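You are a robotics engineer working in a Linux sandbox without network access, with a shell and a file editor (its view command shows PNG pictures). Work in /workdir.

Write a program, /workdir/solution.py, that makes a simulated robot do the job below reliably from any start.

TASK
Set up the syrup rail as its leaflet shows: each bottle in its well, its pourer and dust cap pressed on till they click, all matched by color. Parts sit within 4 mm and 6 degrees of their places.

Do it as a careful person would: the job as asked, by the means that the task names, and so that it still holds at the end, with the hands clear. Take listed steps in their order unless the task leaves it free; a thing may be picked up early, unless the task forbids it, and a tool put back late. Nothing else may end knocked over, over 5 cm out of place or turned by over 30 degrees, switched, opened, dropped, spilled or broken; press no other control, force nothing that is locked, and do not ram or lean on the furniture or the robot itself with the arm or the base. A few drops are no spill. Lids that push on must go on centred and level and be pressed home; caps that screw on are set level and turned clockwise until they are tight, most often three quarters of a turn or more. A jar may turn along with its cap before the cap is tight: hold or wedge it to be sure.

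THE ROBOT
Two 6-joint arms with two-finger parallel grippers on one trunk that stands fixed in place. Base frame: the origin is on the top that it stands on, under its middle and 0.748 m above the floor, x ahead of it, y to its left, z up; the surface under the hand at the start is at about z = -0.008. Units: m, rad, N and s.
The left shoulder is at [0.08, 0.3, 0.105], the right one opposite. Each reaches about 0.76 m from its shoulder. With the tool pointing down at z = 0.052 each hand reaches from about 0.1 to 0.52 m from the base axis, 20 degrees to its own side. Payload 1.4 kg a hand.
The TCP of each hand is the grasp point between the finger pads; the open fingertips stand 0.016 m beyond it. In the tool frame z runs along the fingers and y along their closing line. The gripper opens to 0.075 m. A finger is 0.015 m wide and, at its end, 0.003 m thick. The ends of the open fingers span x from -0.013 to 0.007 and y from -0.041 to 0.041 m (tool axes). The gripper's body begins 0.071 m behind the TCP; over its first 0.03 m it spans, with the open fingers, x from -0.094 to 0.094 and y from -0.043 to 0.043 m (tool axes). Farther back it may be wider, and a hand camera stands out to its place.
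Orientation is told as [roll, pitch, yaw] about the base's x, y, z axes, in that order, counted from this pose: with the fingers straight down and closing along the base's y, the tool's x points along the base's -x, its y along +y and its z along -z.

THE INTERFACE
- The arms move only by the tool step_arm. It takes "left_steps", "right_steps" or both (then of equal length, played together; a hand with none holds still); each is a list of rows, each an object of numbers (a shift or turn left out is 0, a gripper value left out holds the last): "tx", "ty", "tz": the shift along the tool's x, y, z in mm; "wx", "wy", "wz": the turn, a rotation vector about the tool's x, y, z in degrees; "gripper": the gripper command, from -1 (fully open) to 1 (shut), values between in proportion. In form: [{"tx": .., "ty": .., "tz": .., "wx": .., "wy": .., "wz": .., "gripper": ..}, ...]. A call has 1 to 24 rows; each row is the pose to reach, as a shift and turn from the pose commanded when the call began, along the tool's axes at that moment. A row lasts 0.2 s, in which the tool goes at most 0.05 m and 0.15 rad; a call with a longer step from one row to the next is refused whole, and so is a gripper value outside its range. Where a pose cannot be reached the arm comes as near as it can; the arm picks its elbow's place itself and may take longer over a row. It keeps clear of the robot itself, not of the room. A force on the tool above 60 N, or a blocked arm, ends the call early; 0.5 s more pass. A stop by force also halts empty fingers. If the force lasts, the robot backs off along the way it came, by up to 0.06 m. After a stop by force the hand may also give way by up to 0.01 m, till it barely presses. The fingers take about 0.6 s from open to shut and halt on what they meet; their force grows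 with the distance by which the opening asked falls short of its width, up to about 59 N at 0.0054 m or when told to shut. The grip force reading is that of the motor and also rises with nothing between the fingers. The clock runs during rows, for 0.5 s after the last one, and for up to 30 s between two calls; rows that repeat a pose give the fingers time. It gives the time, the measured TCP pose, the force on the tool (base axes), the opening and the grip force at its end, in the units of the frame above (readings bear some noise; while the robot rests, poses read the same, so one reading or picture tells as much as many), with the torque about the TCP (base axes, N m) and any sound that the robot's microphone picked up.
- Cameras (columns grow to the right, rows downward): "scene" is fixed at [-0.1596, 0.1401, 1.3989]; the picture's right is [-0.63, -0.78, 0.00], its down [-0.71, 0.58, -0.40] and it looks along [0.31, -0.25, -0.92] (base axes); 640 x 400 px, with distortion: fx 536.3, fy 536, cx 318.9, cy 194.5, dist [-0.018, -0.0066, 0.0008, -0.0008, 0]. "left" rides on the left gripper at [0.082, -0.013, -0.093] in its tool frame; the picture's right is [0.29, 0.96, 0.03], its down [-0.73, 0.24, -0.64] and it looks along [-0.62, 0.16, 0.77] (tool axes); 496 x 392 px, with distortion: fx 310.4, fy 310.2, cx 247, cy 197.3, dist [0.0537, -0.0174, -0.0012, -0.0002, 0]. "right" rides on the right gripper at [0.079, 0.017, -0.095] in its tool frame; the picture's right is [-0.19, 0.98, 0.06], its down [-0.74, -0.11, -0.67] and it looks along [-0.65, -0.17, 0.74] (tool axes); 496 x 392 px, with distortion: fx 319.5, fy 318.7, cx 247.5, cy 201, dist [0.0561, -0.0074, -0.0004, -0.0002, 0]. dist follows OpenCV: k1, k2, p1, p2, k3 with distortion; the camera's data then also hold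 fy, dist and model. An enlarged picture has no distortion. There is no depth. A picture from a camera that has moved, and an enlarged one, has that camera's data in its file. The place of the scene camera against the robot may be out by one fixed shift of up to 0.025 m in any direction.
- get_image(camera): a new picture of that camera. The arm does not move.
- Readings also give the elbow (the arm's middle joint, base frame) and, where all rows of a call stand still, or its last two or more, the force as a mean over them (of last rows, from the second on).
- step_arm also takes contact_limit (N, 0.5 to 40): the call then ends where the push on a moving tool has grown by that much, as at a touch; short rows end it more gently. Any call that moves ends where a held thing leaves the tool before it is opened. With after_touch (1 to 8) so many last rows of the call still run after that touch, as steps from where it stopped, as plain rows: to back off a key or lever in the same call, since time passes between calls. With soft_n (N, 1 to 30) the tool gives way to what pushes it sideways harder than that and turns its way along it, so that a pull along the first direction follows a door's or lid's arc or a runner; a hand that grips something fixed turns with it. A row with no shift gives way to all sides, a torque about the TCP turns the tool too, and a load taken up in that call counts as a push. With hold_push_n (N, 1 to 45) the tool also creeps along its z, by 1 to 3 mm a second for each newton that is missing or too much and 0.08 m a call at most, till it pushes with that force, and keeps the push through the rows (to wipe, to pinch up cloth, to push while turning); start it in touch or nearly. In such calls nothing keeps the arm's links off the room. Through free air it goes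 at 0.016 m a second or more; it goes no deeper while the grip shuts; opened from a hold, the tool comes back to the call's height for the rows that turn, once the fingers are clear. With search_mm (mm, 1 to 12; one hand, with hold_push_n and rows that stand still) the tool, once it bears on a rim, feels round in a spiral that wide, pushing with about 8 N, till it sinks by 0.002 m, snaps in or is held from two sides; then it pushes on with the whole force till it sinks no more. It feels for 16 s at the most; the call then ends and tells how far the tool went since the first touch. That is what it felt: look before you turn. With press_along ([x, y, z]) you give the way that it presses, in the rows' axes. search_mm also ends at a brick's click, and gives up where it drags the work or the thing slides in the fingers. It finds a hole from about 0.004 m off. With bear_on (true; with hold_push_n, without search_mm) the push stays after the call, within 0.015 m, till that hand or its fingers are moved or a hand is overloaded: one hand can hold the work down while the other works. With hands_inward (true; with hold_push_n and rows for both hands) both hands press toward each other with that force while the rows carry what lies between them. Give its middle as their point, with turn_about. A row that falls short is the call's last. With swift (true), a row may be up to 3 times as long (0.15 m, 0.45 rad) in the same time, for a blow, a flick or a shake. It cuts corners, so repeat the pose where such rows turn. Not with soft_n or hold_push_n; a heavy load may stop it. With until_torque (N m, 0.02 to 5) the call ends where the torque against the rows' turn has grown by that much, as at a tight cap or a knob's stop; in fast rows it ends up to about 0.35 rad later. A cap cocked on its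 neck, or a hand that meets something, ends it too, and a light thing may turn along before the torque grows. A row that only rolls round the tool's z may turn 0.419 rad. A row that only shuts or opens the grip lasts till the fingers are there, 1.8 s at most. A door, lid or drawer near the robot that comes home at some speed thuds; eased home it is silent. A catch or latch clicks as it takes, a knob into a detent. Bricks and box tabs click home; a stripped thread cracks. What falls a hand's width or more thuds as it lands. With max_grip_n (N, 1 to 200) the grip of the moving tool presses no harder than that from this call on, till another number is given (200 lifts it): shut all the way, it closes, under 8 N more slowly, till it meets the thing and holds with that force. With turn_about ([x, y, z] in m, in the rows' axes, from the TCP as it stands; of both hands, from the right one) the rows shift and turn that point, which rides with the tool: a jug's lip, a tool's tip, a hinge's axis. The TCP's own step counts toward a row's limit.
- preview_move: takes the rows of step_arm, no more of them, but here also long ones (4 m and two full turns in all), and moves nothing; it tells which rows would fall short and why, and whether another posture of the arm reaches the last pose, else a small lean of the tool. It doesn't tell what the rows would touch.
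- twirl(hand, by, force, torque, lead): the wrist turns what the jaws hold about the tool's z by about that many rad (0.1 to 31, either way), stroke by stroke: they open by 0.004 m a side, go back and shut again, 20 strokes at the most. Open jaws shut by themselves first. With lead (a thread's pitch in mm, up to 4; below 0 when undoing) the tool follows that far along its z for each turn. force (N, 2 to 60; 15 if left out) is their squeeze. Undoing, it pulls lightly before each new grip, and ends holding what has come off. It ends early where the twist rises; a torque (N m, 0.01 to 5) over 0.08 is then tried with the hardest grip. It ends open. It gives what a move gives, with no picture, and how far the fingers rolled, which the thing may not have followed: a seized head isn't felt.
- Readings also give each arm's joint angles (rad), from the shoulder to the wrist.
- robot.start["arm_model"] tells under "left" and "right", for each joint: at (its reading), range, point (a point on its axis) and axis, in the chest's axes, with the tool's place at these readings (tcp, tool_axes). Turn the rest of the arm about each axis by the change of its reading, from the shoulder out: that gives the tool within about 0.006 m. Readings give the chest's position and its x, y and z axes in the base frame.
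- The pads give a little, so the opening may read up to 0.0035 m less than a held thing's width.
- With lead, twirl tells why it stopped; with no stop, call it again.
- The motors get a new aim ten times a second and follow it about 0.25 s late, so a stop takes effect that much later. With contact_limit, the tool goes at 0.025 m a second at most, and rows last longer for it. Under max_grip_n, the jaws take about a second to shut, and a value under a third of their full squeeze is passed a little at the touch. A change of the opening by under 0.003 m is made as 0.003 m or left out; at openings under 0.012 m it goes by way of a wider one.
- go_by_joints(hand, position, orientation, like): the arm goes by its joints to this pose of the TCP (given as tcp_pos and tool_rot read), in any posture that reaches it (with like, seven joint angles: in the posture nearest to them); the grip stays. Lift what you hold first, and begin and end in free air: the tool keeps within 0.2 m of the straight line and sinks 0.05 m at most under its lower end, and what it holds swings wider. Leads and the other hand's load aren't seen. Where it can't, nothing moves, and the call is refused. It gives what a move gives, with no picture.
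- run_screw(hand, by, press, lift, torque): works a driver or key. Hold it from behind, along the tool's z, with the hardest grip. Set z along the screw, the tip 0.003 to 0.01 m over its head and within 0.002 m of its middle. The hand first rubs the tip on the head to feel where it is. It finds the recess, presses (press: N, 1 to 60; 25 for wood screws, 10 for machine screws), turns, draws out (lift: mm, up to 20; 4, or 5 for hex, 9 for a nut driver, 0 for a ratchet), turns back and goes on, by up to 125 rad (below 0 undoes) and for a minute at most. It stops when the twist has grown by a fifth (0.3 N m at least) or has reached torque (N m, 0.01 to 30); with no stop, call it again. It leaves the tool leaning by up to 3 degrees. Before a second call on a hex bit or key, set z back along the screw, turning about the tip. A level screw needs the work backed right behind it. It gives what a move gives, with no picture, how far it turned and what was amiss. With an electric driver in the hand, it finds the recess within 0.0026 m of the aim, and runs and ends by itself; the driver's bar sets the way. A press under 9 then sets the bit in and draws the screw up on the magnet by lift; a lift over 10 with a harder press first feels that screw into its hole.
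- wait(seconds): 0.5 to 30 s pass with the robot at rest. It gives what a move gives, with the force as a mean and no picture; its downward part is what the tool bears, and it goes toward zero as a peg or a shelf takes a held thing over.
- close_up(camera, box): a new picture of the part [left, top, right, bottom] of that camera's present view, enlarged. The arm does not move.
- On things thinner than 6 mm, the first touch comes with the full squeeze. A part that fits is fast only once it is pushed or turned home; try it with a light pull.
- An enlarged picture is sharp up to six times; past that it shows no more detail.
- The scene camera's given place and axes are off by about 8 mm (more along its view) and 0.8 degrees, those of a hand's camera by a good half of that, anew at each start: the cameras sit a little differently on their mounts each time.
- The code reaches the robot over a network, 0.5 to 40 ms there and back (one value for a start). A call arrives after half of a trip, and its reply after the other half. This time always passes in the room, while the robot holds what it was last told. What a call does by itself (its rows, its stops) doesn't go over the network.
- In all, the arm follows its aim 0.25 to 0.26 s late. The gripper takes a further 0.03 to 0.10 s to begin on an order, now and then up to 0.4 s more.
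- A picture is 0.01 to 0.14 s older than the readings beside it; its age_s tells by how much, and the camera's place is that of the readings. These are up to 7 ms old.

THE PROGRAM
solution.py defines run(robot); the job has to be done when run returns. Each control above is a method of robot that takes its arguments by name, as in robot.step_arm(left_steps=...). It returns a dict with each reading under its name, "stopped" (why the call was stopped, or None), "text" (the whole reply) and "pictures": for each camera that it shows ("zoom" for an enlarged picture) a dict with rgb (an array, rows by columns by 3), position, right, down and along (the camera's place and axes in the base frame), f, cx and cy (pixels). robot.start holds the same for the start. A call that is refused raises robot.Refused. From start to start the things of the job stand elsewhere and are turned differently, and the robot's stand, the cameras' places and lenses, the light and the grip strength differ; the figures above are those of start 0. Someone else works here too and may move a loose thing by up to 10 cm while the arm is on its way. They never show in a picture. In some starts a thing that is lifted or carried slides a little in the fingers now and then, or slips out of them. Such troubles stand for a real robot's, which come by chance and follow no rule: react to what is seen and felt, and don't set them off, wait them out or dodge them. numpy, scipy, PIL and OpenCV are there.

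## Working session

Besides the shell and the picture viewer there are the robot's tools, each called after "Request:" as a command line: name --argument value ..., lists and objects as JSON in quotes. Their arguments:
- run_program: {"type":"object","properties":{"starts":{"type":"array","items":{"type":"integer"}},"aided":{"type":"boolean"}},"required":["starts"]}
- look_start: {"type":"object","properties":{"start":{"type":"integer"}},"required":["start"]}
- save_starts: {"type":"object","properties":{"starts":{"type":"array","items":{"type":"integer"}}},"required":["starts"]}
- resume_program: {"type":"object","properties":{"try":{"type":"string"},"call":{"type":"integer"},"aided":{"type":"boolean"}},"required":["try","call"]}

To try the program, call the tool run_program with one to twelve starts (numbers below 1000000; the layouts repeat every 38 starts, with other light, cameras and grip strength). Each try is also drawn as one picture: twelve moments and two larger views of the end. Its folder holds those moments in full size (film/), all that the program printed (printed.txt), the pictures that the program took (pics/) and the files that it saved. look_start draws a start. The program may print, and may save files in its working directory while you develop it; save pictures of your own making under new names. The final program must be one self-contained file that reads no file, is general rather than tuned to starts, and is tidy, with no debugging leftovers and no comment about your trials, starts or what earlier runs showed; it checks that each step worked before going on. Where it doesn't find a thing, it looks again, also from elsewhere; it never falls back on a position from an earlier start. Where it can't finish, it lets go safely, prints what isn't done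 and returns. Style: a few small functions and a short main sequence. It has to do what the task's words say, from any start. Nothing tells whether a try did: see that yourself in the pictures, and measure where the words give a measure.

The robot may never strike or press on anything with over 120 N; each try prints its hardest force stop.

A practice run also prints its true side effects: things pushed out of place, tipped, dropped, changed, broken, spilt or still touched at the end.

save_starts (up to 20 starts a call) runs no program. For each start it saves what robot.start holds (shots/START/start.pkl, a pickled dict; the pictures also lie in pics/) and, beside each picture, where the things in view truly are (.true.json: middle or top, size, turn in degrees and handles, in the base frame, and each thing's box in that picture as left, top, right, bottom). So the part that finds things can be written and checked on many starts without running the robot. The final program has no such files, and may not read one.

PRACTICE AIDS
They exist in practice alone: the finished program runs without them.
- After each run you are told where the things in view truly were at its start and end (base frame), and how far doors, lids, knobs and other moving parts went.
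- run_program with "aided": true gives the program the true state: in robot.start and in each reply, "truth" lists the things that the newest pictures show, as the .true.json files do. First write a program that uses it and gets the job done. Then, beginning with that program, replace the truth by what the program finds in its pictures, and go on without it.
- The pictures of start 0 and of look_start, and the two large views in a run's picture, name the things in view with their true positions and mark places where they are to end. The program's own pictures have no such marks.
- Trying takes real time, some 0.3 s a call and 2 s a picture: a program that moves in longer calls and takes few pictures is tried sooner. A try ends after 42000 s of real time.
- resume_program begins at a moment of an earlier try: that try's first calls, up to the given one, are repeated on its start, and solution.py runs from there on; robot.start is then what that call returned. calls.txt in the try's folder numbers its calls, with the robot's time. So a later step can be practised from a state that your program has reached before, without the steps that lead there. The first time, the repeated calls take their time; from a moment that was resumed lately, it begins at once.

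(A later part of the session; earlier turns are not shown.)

```bash
cd /workdir && ls src tmp runs && cat build.sh && wc -l src/*.py
```

```text
runs:
002_start1
004_start5
004_start6
005_start5
005_start6
006_start2
007_start2
008_start16
008_start20
008_start6
009_start12
009_start16
009_start17
009_start19
009_start23
009_start27
009_start3
009_start6
009_start7
009_start9
010_start3
010_start7
011_start7
012_start17
013_start17
014_start17
015_start17
015_start6
016_start17
017_start17
018_start17

src:
arm.py
calib.py
debug.py
exp0.py
exp1.py
exp2.py
exp3.py
exp4.py
exp5.py
exp6.py
exp7.py
exp8.py
exp9.py
kin.py
room.py
see.py
shapes.py

tmp:
a.png
b.png
c1.py
c10.py
c11.py
c12.py
c13.py
c14.py
c15.py
c16.py
c17.py
c18.py
c19.py
c2.py
c20.py
c21.py
c22.py
c3.py
c4.py
c5.py
c6.py
c7.py
c8.py
c9.py
cal1.py
cal2.py
cal3.py
common.py
f1.py
f2.py
f3.py
fits_bottle.pkl
fits_cap.pkl
fits_pourer.pkl
free16.pkl
free19.pkl
free27.pkl
free6.pkl
free7.pkl
free9.pkl
freex3.pkl
freex7.pkl
freey0.pkl
freey2.pkl
freey4.pkl
g1.py
g2.py
kp.py
mont.py
o1.txt
o2.txt
o_bottle.txt
o_cap.txt
o_pourer.txt
prep12.pkl
prep16.pkl
prep17.pkl
prep19.pkl
prep23.pkl
prep27.pkl
prep3.pkl
prep6.pkl
prep7.pkl
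prep9.pkl
prepx3.pkl
prepx7.pkl
prepy0.pkl
prepy2.pkl
prepy4.pkl
prof_bottle.png
prof_cap.png
prof_pourer.png
r1.py
s1.py
s2.py
s3.py
t2.py
t3.py
tr.py
v1.py
v2.py
#!/bin/bash
# usage: build.sh extra...   (development build with logging)
cd /workdir; F="src/kin.py src/arm.py src/shapes.py src/calib.py src/see.py src/room.py"
for f in plan job; do [ -f src/$f.py ] && F="$F src/$f.py"; done
cat $F src/debug.py "$@" > solution.py && python3 -m py_compile solution.py
  378 src/arm.py
  111 src/calib.py
   26 src/debug.py
   27 src/exp0.py
   54 src/exp1.py
   45 src/exp2.py
   73 src/exp3.py
   38 src/exp4.py
   42 src/exp5.py
   67 src/exp6.py
   24 src/exp7.py
   27 src/exp8.py
    8 src/exp9.py
   87 src/kin.py
  174 src/room.py
  212 src/see.py
  194 src/shapes.py
 1587 total
```

```bash
cd /workdir && cat src/kin.py src/arm.py
```

```text
import itertools

import cv2
import numpy as np
from scipy.sparse.csgraph import dijkstra
from scipy.spatial import ConvexHull
from scipy.spatial.transform import Rotation as Rot

UP = np.array([0.0, 0.0, 1.0])
SIDE = {"left": 1.0, "right": -1.0}
DOWN_POSE = np.diag([-1.0, 1.0, -1.0])
UPPER, FORE, FORE_BEND, WRIST = 0.264, 0.25224, 0.24017, 0.074
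TCP_OFFSET = np.array([0.0440, 0.0, 0.1662])
Q_LOW = np.array([-2.583, -1.535, 0.035, -1.535, 0.035, -2.059])
Q_HIGH = np.array([3.019, 2.059, 3.054, 1.535, 3.106, 2.059])
SWING = np.array([0.5, 0.5, 0.4, 0.25, 0.18, 0.14])
RANDOM = np.random.default_rng(0)


def unit(v):
    v = np.asarray(v, float)
    return v / np.maximum(np.linalg.norm(v, axis=-1, keepdims=True), 1e-12)


def pose(R, p):
    T = np.zeros(np.broadcast_shapes(np.shape(R)[:-2], np.shape(p)[:-1]) + (4, 4))
    T[..., :3, :3], T[..., :3, 3], T[..., 3, 3] = R, p, 1.0
    return T


def chain(hand, q):
    """Tool pose, joint points and joint axes for (batches of) six joint angles."""
    q = np.asarray(q, float)
    side = SIDE[hand]
    a = [q[..., i, None] for i in range(6)]
    out = np.cos(a[0]) * [1, 0, 0] - side * np.sin(a[0]) * [0, 1, 0]
    normal = np.cross(UP, out)
    lean = lambda t: np.sin(t) * out + np.cos(t) * UP
    base = np.array([0.06, 0.3 * side, 0.105]) + 0 * out
    shoulder = base + 0.02 * out
    elbow = shoulder + UPPER * lean(a[1])
    wrist = elbow + FORE * lean(a[1] + a[2] - FORE_BEND)
    link = lean(a[1] + a[2] + a[3])
    centre = wrist + WRIST * link
    x0 = np.cross(normal, link)
    z = np.sin(a[4]) * link - side * np.cos(a[4]) * normal
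    x = np.cos(a[5]) * x0 - side * np.sin(a[5]) * np.cross(z, x0)
    R = np.stack([x, np.cross(z, x), z], -1)
    points = np.stack([base, shoulder, elbow, wrist, centre, centre], -2)
    axes = np.stack([-side * UP + 0 * out, normal, normal, normal, -side * x0, -side * z], -2)
    return pose(R, centre + R @ TCP_OFFSET), points, axes


def inverse(hand, T, zero_error=0.0):
    """Joint angles for (batches of) tool poses, and their margin to the limits (below 0: out of reach)."""
    side = SIDE[hand]
    x, z = T[..., :3, 0], T[..., :3, 2]
    centre = T[..., :3, 3] - T[..., :3, :3] @ TCP_OFFSET - [0.06, 0.3 * side, 0.105]
    out = unit(centre * [1, 1, 0])
    normal = np.cross(UP, out)
    dot = lambda u, v: (u * v).sum(-1)
    link = unit(z - dot(z, normal)[..., None] * normal)
    wrist = centre - WRIST * link - 0.02 * out
    far = np.linalg.norm(wrist, axis=-1)
    bend = np.arccos(np.clip((far ** 2 - UPPER ** 2 - FORE ** 2) / (2 * UPPER * FORE), -1, 1))
    q2 = np.arctan2(dot(wrist, out), wrist[..., 2]) - np.arctan2(FORE * np.sin(bend), UPPER + FORE * np.cos(bend))
    q3 = bend + FORE_BEND
    q4 = (np.arctan2(dot(link, out), link[..., 2]) - q2 - q3 + np.pi) % (2 * np.pi) - np.pi
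    x0 = np.cross(normal, link)
    q = np.stack([-side * np.arctan2(out[..., 1], out[..., 0]), q2, q3, q4,
                  np.arccos(np.clip(-side * dot(z, normal), -1, 1)),
                  np.arctan2(-side * dot(x, np.cross(z, x0)), dot(x, x0))], -1)
    return q, np.minimum(np.minimum(q - zero_error - Q_LOW, Q_HIGH - q + zero_error).min(-1), 0.5 * (bend - 0.2))


def jacobian(hand, q, point=None):
    """How a point that rides with the tool (the TCP unless given) moves with each joint."""
    T, points, axes = chain(hand, q)
    return np.cross(axes, (T[:3, 3] if point is None else point) - points).T


def read_pose(r, hand):
    return pose(Rot.from_euler("xyz", r[hand + "_tool_rot"]).as_matrix() @ DOWN_POSE, r[hand + "_tcp_pos"])


def read_joints(r, hand):
    return np.delete(np.array(r[hand + "_joint angles"], float), 2)


# ---------------------------------------------------------------- solids and clearance

class Trouble(Exception):
    """A step that did not work."""


def twist(v):
    """Pose from a shift and a rotation vector."""
    v = np.asarray(v, float)
    return pose(Rot.from_rotvec(v[..., 3:]).as_matrix(), v[..., :3])


def shifted(T, by):
    return pose(T[..., :3, :3], T[..., :3, 3] + by)


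def carry(T, points):
    """Points (n, 3) taken from the frame(s) T into its parent frame."""
    return points @ np.swapaxes(T[..., :3, :3], -1, -2) + T[..., None, :3, 3]


def frame(origin, z, toward=(0.8, 0.6, 0.001)):
    """Pose with the given z axis, whose x axis is as near as can be to `toward`."""
    z = unit(z)
    y = unit(np.cross(z, toward))
    return pose(np.stack(np.broadcast_arrays(np.cross(y, z), y, z), -1), origin)


def flat(x, y, z, yaw):
    return twist([x, y, z, 0, 0, yaw])


class Solid:
    """A box (three half sizes) or a cylinder (radius, half height) about `middle` in the frame T."""

    def __init__(self, T, middle, half):
        self.R, self.middle, self.half = T[:3, :3], T[:3, :3] @ middle + T[:3, 3], np.array(half)
        self.radius = np.linalg.norm(half)

    def distance(self, points):
        p = (points - self.middle) @ self.R
        if len(self.half) == 2:
            p = np.stack([np.hypot(p[..., 0], p[..., 1]), p[..., 2]], -1)
        d = np.abs(p) - self.half
        return np.sqrt((np.maximum(d, 0) ** 2).sum(-1)) + np.minimum(d.max(-1), 0)


class Hull:
    """The convex solid around some corners."""

    def __init__(self, corners):
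        self.planes = np.unique(ConvexHull(corners).equations.round(7), axis=0)
        self.middle, self.radius = np.mean(corners, 0), np.inf

    def distance(self, points):
        return (points @ self.planes[:, :3].T + self.planes[:, 3]).max(-1)

    def hides(self, eye, points):
        closing = (points - eye) @ self.planes[:, :3].T + 1e-15
        cut = -(self.planes[:, :3] @ eye + self.planes[:, 3]) / closing
        return np.where(closing < 0, cut, 0).max(-1) < np.where(closing > 0, cut, 1).min(-1)


def rod(a, b, radius):
    return Solid(frame((a + b) / 2, b - a), [0, 0, 0], [radius, np.linalg.norm(b - a) / 2 + 0.8 * radius])


# A finger's sections: z, least x, greatest x and thickness (tool axes).
FINGER = np.array([[0.016, -0.005, 0.0065, 0.003], [-0.010, -0.030, 0.007, 0.008],
                   [-0.035, -0.057, 0.007, 0.017], [-0.054, -0.095, 0.007, 0.024]])


def hand_balls(width, mount):
    """Balls (x, y, z, radius in tool axes) that fill the fingers, the gripper's body and its camera."""
    balls = []
    for z in (0.0145, 0.009, 0.002, -0.007, -0.018, -0.032, -0.046, -0.062):
        low, high, thick = (np.interp(-z, -FINGER[:, 0], column) for column in FINGER.T[1:])
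        balls += [[x, side * (width + thick) / 2, z, thick / 2] for side in (-1, 1)
                  for x in np.linspace(low + thick / 2, high - thick / 2, 3 + (z < 0.005))]
    balls += [[x, y, -0.076, 0.022] for x in (-0.078, -0.044, -0.01) for y in (-0.028, 0, 0.028)]
    lens = mount[:3, 3] - 0.012 * mount[:3, 2]
    balls += [[*lens, 0.023]] + [[*p, 0.012] for p in np.linspace(lens, [-0.02, 0, -0.13], 6)[1:-1]]
    return np.array(balls + [[-0.044, 0, z, 0.037] for z in (-0.12, -0.15, -0.18)])


def hand_blocks(width, margin):
    """Corners of convex blocks that cover the fingers and the palm (tool axes)."""
    grown = FINGER + margin * np.array([1, -1, 1, 1])
    blocks = [[[x, side * (width / 2 + y), z] for z, low, high, thick in grown[i:i + 2] for x in (low, high) for y in (0, thick)]
              for side in (-1, 1) for i in range(len(FINGER) - 1)]
    return np.array(blocks + [list(itertools.product((-0.1, 0.007 + margin), (-0.07, 0.07), (margin - 0.054, -0.075)))])


# ---------------------------------------------------------------- pictures

class Picture:
    """An undistorted picture with its camera's pose."""

    def __init__(self, data, T):
        self.rgb, self.f, self.centre, self.T = data["rgb"], data["f"], np.array([data["cx"], data["cy"]]), T
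        self.blocks = []

    def pixels(self, points):
        p = (points - self.T[:3, 3]) @ self.T[:3, :3]
        return self.f * p[..., :2] / np.maximum(p[..., 2:], 1e-4) + self.centre

    def rays(self, pixels):
        d = (np.asarray(pixels, float) - self.centre) / self.f
        return unit(np.concatenate([d, np.ones_like(d[..., :1])], -1)) @ self.T[:3, :3].T


def camera_pose(data):
    return pose(Rot.from_matrix(np.array([data["right"], data["down"], data["along"]]).T).as_matrix(), data["position"])


def sample(image, pixels):
    """Values of an image at an (n, m, 2) array of pixel places."""
    return cv2.remap(image, np.clip(pixels, -9, 9999).astype(np.float32), None, cv2.INTER_LINEAR)


# ---------------------------------------------------------------- one arm

STIFFNESS = np.array([80.0, 80.0, 80.0, 10.0, 10.0, 10.0])
GIVE = np.array([0.0008, 0.0045, 0.002])
FRICTION = np.array([0.006, 0.011, 0.017, 0.017, 0.009, 0.008])


def weight_torques(hand, q):
    """Rough torque of the arm's own weight about each joint."""
    T, P, axes = chain(hand, q)
    x, z = T[..., :3, 0], T[..., :3, 2]
    masses = [(1.2, 2, (P[..., 1, :] + P[..., 2, :]) / 2), (1.0, 3, (P[..., 2, :] + P[..., 3, :]) / 2),
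              (0.4, 4, P[..., 4, :]), (1.0, 6, P[..., 4, :] + 0.06 * z + 0.012 * x)]
    return sum((np.cross(at[..., None, :] - P, -9.81 * kg * UP) * axes).sum(-1) * (np.arange(6) < joints)
               for kg, joints, at in masses)


class Arm:
    """Moves one arm in true joint angles, which differ from the motors' readings by a calibrated error."""

    def __init__(self, robot, name, room):
        self.robot, self.name, self.room = robot, name, room
        self.lens = robot.start["pictures"][name]
        self.command = np.delete(robot.start["arm_model"][name]["at"], 2)
        self.told_mount = np.linalg.inv(chain(name, self.command)[0]) @ camera_pose(self.lens)
        self.mount = self.told_mount
        self.zero_error, self.give, self.drag = np.zeros(6), GIVE, np.outer([-1, 1], FRICTION)
        self.held = None
        self.note(robot.start)
        self.reset_command()

    def note(self, reply):
        """Take the joint angles from a reply, sharpened by the finer reading of the tool's place."""
        q = read_joints(reply, self.name)
        J = jacobian(self.name, q)
        miss = np.array(reply[self.name + "_tcp_pos"]) - chain(self.name, q)[0][:3, 3]
        self.reading = q + J.T @ np.linalg.solve(J @ J.T + 0.03 * np.eye(3), miss)
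        self.width = reply[self.name + "_width"]
        self.reply = reply

    def error(self, q, command):
        """True joint angles less the read ones: a zero error, and bending and play under the load."""
        load = weight_torques(self.name, q) - STIFFNESS * (command - q)
        return self.zero_error + np.repeat(self.give[:2], 3) * load + self.give[2] * np.tanh(load / 0.2)

    @property
    def q(self):
        return self.reading + self.error(self.reading, self.command)

    @property
    def T(self):
        return chain(self.name, self.q)[0]

    def solve(self, T):
        return inverse(self.name, T, self.zero_error)

    def reset_command(self):
        """Command the place where the arm is, so that the commanded pose is known again."""
        self.command = np.clip(self.reading, Q_LOW + 0.005, Q_HIGH - 0.005)
        T = chain(self.name, self.command)[0]
        angles = Rot.from_matrix(T[:3, :3] @ DOWN_POSE).as_euler("xyz")
        self.note(self.robot.go_by_joints(hand=self.name, position=T[:3, 3].tolist(), orientation=angles.tolist(),
                                          like=np.insert(self.command, 2, 0).tolist()))

    def play(self, path, lead):
        """Send true joint angles as rows, with the motors' aims ahead of them by `lead`; gives the replies' text."""
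        rough = path - self.zero_error
        aims = np.clip(path - self.error(rough, rough + lead) + lead, Q_LOW + 0.005, Q_HIGH - 0.005)
        text = ""
        for part in np.array_split(aims, (len(aims) + 23) // 24):
            steps = np.linalg.inv(chain(self.name, self.command)[0]) @ chain(self.name, part)[0]
            numbers = np.c_[steps[:, :3, 3] * 1000, Rot.from_matrix(steps[:, :3, :3]).as_rotvec(degrees=True)]
            rows = [dict(zip(("tx", "ty", "tz", "wx", "wy", "wz"), row)) for row in numbers.tolist()]
            self.note(self.robot.step_arm(**{self.name + "_steps": rows}, swift=True))
            self.command = part[-1]
            text += self.reply["text"]
            why = self.reply["stopped"]
            if why:
                self.reset_command()
                raise Trouble(f"the {self.name} arm was stopped: {why}")
        return text

    def set_grip(self, width, **options):
        rows = [{"gripper": float(np.clip(1 - 2 * width / 0.075, -1, 1))}]
        self.note(self.robot.step_arm(**{self.name + "_steps": rows}, **options))

    def solids(self):
        T, P, _ = chain(self.name, self.q)
        return [rod(P[0] - 0.08 * UP, P[0], 0.055), rod(P[1], P[2], 0.05), rod(P[2], P[3], 0.065),
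                rod(P[3], P[4], 0.08), Solid(T, [0.005, 0, -0.07], [0.105, 0.065, 0.09])]

    def clearance(self, q, width=None, skip=()):
        """Least distance of the arm and its load from everything else, for joint angles (n, 6).

        With a width, the hand is taken to be empty and opened so far."""
        T, P, axes = chain(self.name, q)
        balls = hand_balls(self.width if width is None else width, self.mount)
        if width is None and self.held:
            balls = np.r_[self.held.balls(), balls]
        hand = carry(T, balls[:, :3])
        along = lambda a, b, u: P[:, a, None] + np.array(u)[:, None] * (P[:, b, None] - P[:, a, None])
        motor = P[:, 4] + 0.06 * SIDE[self.name] * axes[:, 4]
        points = np.concatenate([hand, along(2, 3, [0, 0.25, 0.5, 0.75, 1]), motor[:, None]], 1)
        radii = np.r_[balls[:, 3], 0.05, 0.04, 0.035, 0.035, 0.04, 0.04]
        low, high = points.min(0) - radii[:, None], points.max(0) + radii[:, None]
        gaps = []
        for solid in self.room.solids(self, skip):
            near = np.linalg.norm(np.clip(solid.middle, low, high) - solid.middle, axis=1) < solid.radius + 0.05
            gaps.append((solid.distance(points[:, near]) - radii[near]).min(1, initial=0.05))
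        own = np.concatenate([P[:, :1] - 0.06 * UP, along(1, 2, [0, 0.2, 0.4, 0.6, 0.8, 1]), along(2, 3, [0.3, 0.55])], 1)
        apart = np.linalg.norm(hand[:, :-3, None] - own[:, None], axis=-1) - balls[:-3, 3, None] - 0.05
        return np.min(gaps + [apart.min((1, 2))], 0)

    def route(self, goal, room=0.025):
        """Corners of a free way in joint space, from a lazily checked graph of random postures."""
        ends = np.array([self.q, goal])
        least = np.minimum(self.clearance(ends) - 0.002, room)

        def free(a, b):
            q = np.linspace(a, b, 3 + int(np.abs(b - a) @ SWING / 0.012))
            need = (least + 0.12 * np.abs(q[:, None] - ends) @ SWING).min(1)
            return (self.clearance(q) > np.minimum(need, room)).all()

        if free(*ends):
            return ends
        for spread in (0.15, 0.3, 0.5, 0.8):
            q = ends[0] + np.clip(RANDOM.uniform(-0.4, 1.4, (400, 1)), 0, 1) * (goal - ends[0])
            q = np.clip(q + spread * RANDOM.normal([0, -0.5, -0.5, 0, 0, 0], 1, (400, 6)), Q_LOW + 0.25, Q_HIGH - 0.25)
            q[:, 2] = np.maximum(q[:, 2], 0.6)
            T = chain(self.name, ends)[0][:, None]
            away = RANDOM.uniform(0, 0.1, (2, 30, 1)) * UP - RANDOM.uniform(0, 0.1, (2, 30, 1)) * T[..., :3, 2]
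            exits, margin = self.solve(shifted(T, away + RANDOM.normal(0, 0.05 * spread, away.shape)).reshape(-1, 4, 4))
            exits = RANDOM.permutation(exits[(margin > 0.03) & (self.clearance(exits) > 0.7 * room)])[:20]
            nodes = np.r_[ends, exits, q[self.clearance(q) > room + 0.005][:35]]
            cost = np.linalg.norm((nodes[:, None] - nodes) * SWING, axis=-1) + 0.03
            for _ in range(150):
                before = dijkstra(cost, indices=1, return_predecessors=True)[1]
                if before[0] < 0:
                    break
                way = [0]
                while way[-1] != 1:
                    way.append(before[way[-1]])
                blocked = [(a, b) for a, b in zip(way, way[1:]) if not free(nodes[a], nodes[b])]
                if not blocked:
                    return nodes[way]
                for a, b in blocked:
                    cost[a, b] = cost[b, a] = 0
        raise Trouble(f"the {self.name} arm has no free way")

    def paced(self, q, speed):
        """Rows along a finely given path, eased at both ends."""
        T = chain(self.name, q)[0]
        steps = np.linalg.inv(T[:-1]) @ T[1:]
        rows = np.max([np.linalg.norm(steps[:, :3, 3], axis=1) / (0.2 * speed), np.abs(np.diff(q, axis=0)).max(1) / 0.22,
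                       Rot.from_matrix(steps[:, :3, :3]).magnitude() / 0.26], 0)
        clock = np.r_[0, np.cumsum(rows + 1e-9)]
        pace = np.r_[0.5, np.ones(int(clock[-1])), 0.5]
        times = np.cumsum(pace) / pace.sum() * clock[-1]
        return np.stack([np.interp(times, clock, joint) for joint in q.T], 1)

    def go(self, goal):
        """Travel to joint angles by a free way, creeping where it is narrow."""
        corners = self.route(goal)
        for a, b in zip(corners, corners[1:]):
            q = np.linspace(a, b, 40)
            wide = np.flatnonzero(self.clearance(q) > 0.02)
            first, last = wide[[0, -1]] if len(wide) > 4 else (39, 39)
            if first > 0:
                self.creep(self.paced(q[:first + 1], 0.05), free=False)
            if last > first:
                self.play(self.paced(q[first:last + 1], 0.17 if self.held else 0.25), self.drag.mean(0))
            if last < 39:
                self.creep(self.paced(q[last:], 0.05), free=False)

    def rest(self, seconds=0.5):
        self.note(self.robot.wait(seconds=seconds))

    def feel_friction(self):
        """Rock the joints, with the tool nearly still, to learn how far each aim must lead to move its joint either way."""
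        q, middle = self.q, self.drag.mean(0)
        sways = np.array(list(itertools.product((1, -1), repeat=6))) * (FRICTION + 0.014)
        sway = sways[np.argmin(np.linalg.norm(np.sign(sways) @ jacobian(self.name, q).T, axis=1))]
        leads = []
        for lead in (middle + sway, middle - sway):
            self.play(np.tile(q, (3, 1)), lead)
            leads.append(self.command - self.reading)
        self.drag = np.mean(leads, 0) + np.outer([-1, 1], (np.ptp(leads, axis=0) + np.ptp(self.drag, axis=0)) / 4)

    def creep(self, path, free=True):
        """Follow joint angles exactly, leading each joint by its friction, which is learnt anew in free air."""
        path = np.r_[[self.q], path]
        moving = np.ptp(path, axis=0) * np.maximum(np.linalg.norm(jacobian(self.name, self.q), axis=0), 0.1) > 0.0004
        forward = np.diff(path, axis=0) > 0
        lead = np.where(moving, np.where(forward, self.drag[1], self.drag[0]), self.drag.mean(0))
        text = self.play(np.r_[path, path[[-1, -1]]], np.r_[lead[:1], lead, lead[[-1, -1]]])
        if free:
            self.drag[forward[-1] * 1, np.arange(6)] += 0.5 * moving * (self.command - self.reading - lead[-1])
        return text

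    def glide(self, T, speed=0.025, free=True):
        """Creep to a pose in a straight line."""
        step = np.linalg.inv(self.T) @ T
        way = np.r_[step[:3, 3], Rot.from_matrix(step[:3, :3]).as_rotvec()]
        q, margin = self.solve(self.T @ twist(np.linspace(0 * way, way, 20)))
        if margin.min() < -0.03:
            raise Trouble(f"the {self.name} arm cannot reach")
        return self.creep(self.paced(q, speed), free)

    def look(self, target=None, radius=None, margin=0.0015):
        """A picture of the hand's camera: all that it sees, or enlarged about a target."""
        size = np.array(self.lens["rgb"].shape[1::-1])
        box = np.r_[0, 0, size]
        if target is not None:
            whole = Picture(self.lens, self.T @ self.mount)
            half = np.clip(whole.f * radius / np.linalg.norm(target - whole.T[:3, 3]), 33, size[1] / 2) * size / size[1]
            middle = np.clip(whole.pixels(target), half, size - half)
            box = np.r_[middle - half, middle + half]
        data = self.robot.close_up(camera=self.name, box=np.round(box).astype(int).tolist())["pictures"]["zoom"]
        reading = inverse(self.name, camera_pose(data) @ np.linalg.inv(self.told_mount))[0]
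        picture = Picture(data, chain(self.name, reading + self.error(reading, self.command))[0] @ self.mount)
        picture.hand, picture.reading, picture.command, picture.width = self.name, reading, self.command, self.width
        picture.blocks = [Hull(carry(picture.T @ np.linalg.inv(self.mount), block)) for block in hand_blocks(self.width, margin)]
        return picture

    def sees(self, q, points):
        """Which points (k, 3) the camera sees past its own hand in each posture (n, 6)."""
        own = Picture({**self.lens, "f": 1.1 * self.lens["f"]}, self.mount)
        own.blocks = [Hull(block) for block in hand_blocks(self.width, 0.004)]
        local = carry(np.linalg.inv(chain(self.name, q)[0]), points).reshape(-1, 3)
        return in_sight(own, local, [self.held] if self.held else []).reshape(len(q), len(points))

    def viewpoints(self, points, near, far, skip=(), around=None):
        """Random free postures that face some points, the ways from those to the camera, and the share seen of them."""
        target = points.mean(0)
        back = unit(RANDOM.normal(size=(12000, 3)) + 0.7 * UP)
        sight = frame(np.zeros(3), RANDOM.uniform([-0.45, -0.42, 1], [0.45, -0.1, 1], back.shape))
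        cameras = frame(target + back * RANDOM.uniform(near, far, (len(back), 1)), -back, RANDOM.normal(size=back.shape))
        T = cameras @ np.linalg.inv(self.mount @ sight)
        if around is not None:
            T = np.r_[chain(self.name, around + RANDOM.normal(size=(600, 6)) * RANDOM.uniform(0.02, 0.07, (600, 1)) / SWING)[0], T]
        q, margin = self.solve(T)
        q = q[(margin > 0.08) & (strain(q) < 1)][:900]
        q = np.r_[[self.q], q]
        q = q[self.clearance(q) > 0.028]
        if not len(q):
            raise Trouble(f"the {self.name} camera finds no place to look from")
        eyes = (chain(self.name, q)[0] @ self.mount)[:, :3, 3]
        lines = target + np.linspace(0.15, 0.9, 20)[:, None, None] * (eyes - target)
        gap = np.min([solid.distance(lines).min(0) for solid in self.room.solids(self, skip)], 0)
        return q, eyes - target, self.sees(q, points).mean(1) * np.clip(0.5 + gap / 0.02, 0.1, 1)


def strain(q):
    """How near postures come to those in which the arm is inexact: folded back, stretched, or with the wrist in line."""
    return (((-0.5 - q[..., 1]) / 0.5).clip(0) ** 2 + ((0.85 - q[..., 2]) / 0.35).clip(0) ** 2
            + ((0.65 - np.sin(q[..., 4])) / 0.27).clip(0) ** 2 + ((np.abs(q[..., 0]) - 1.7) / 0.4).clip(0) ** 2)
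```

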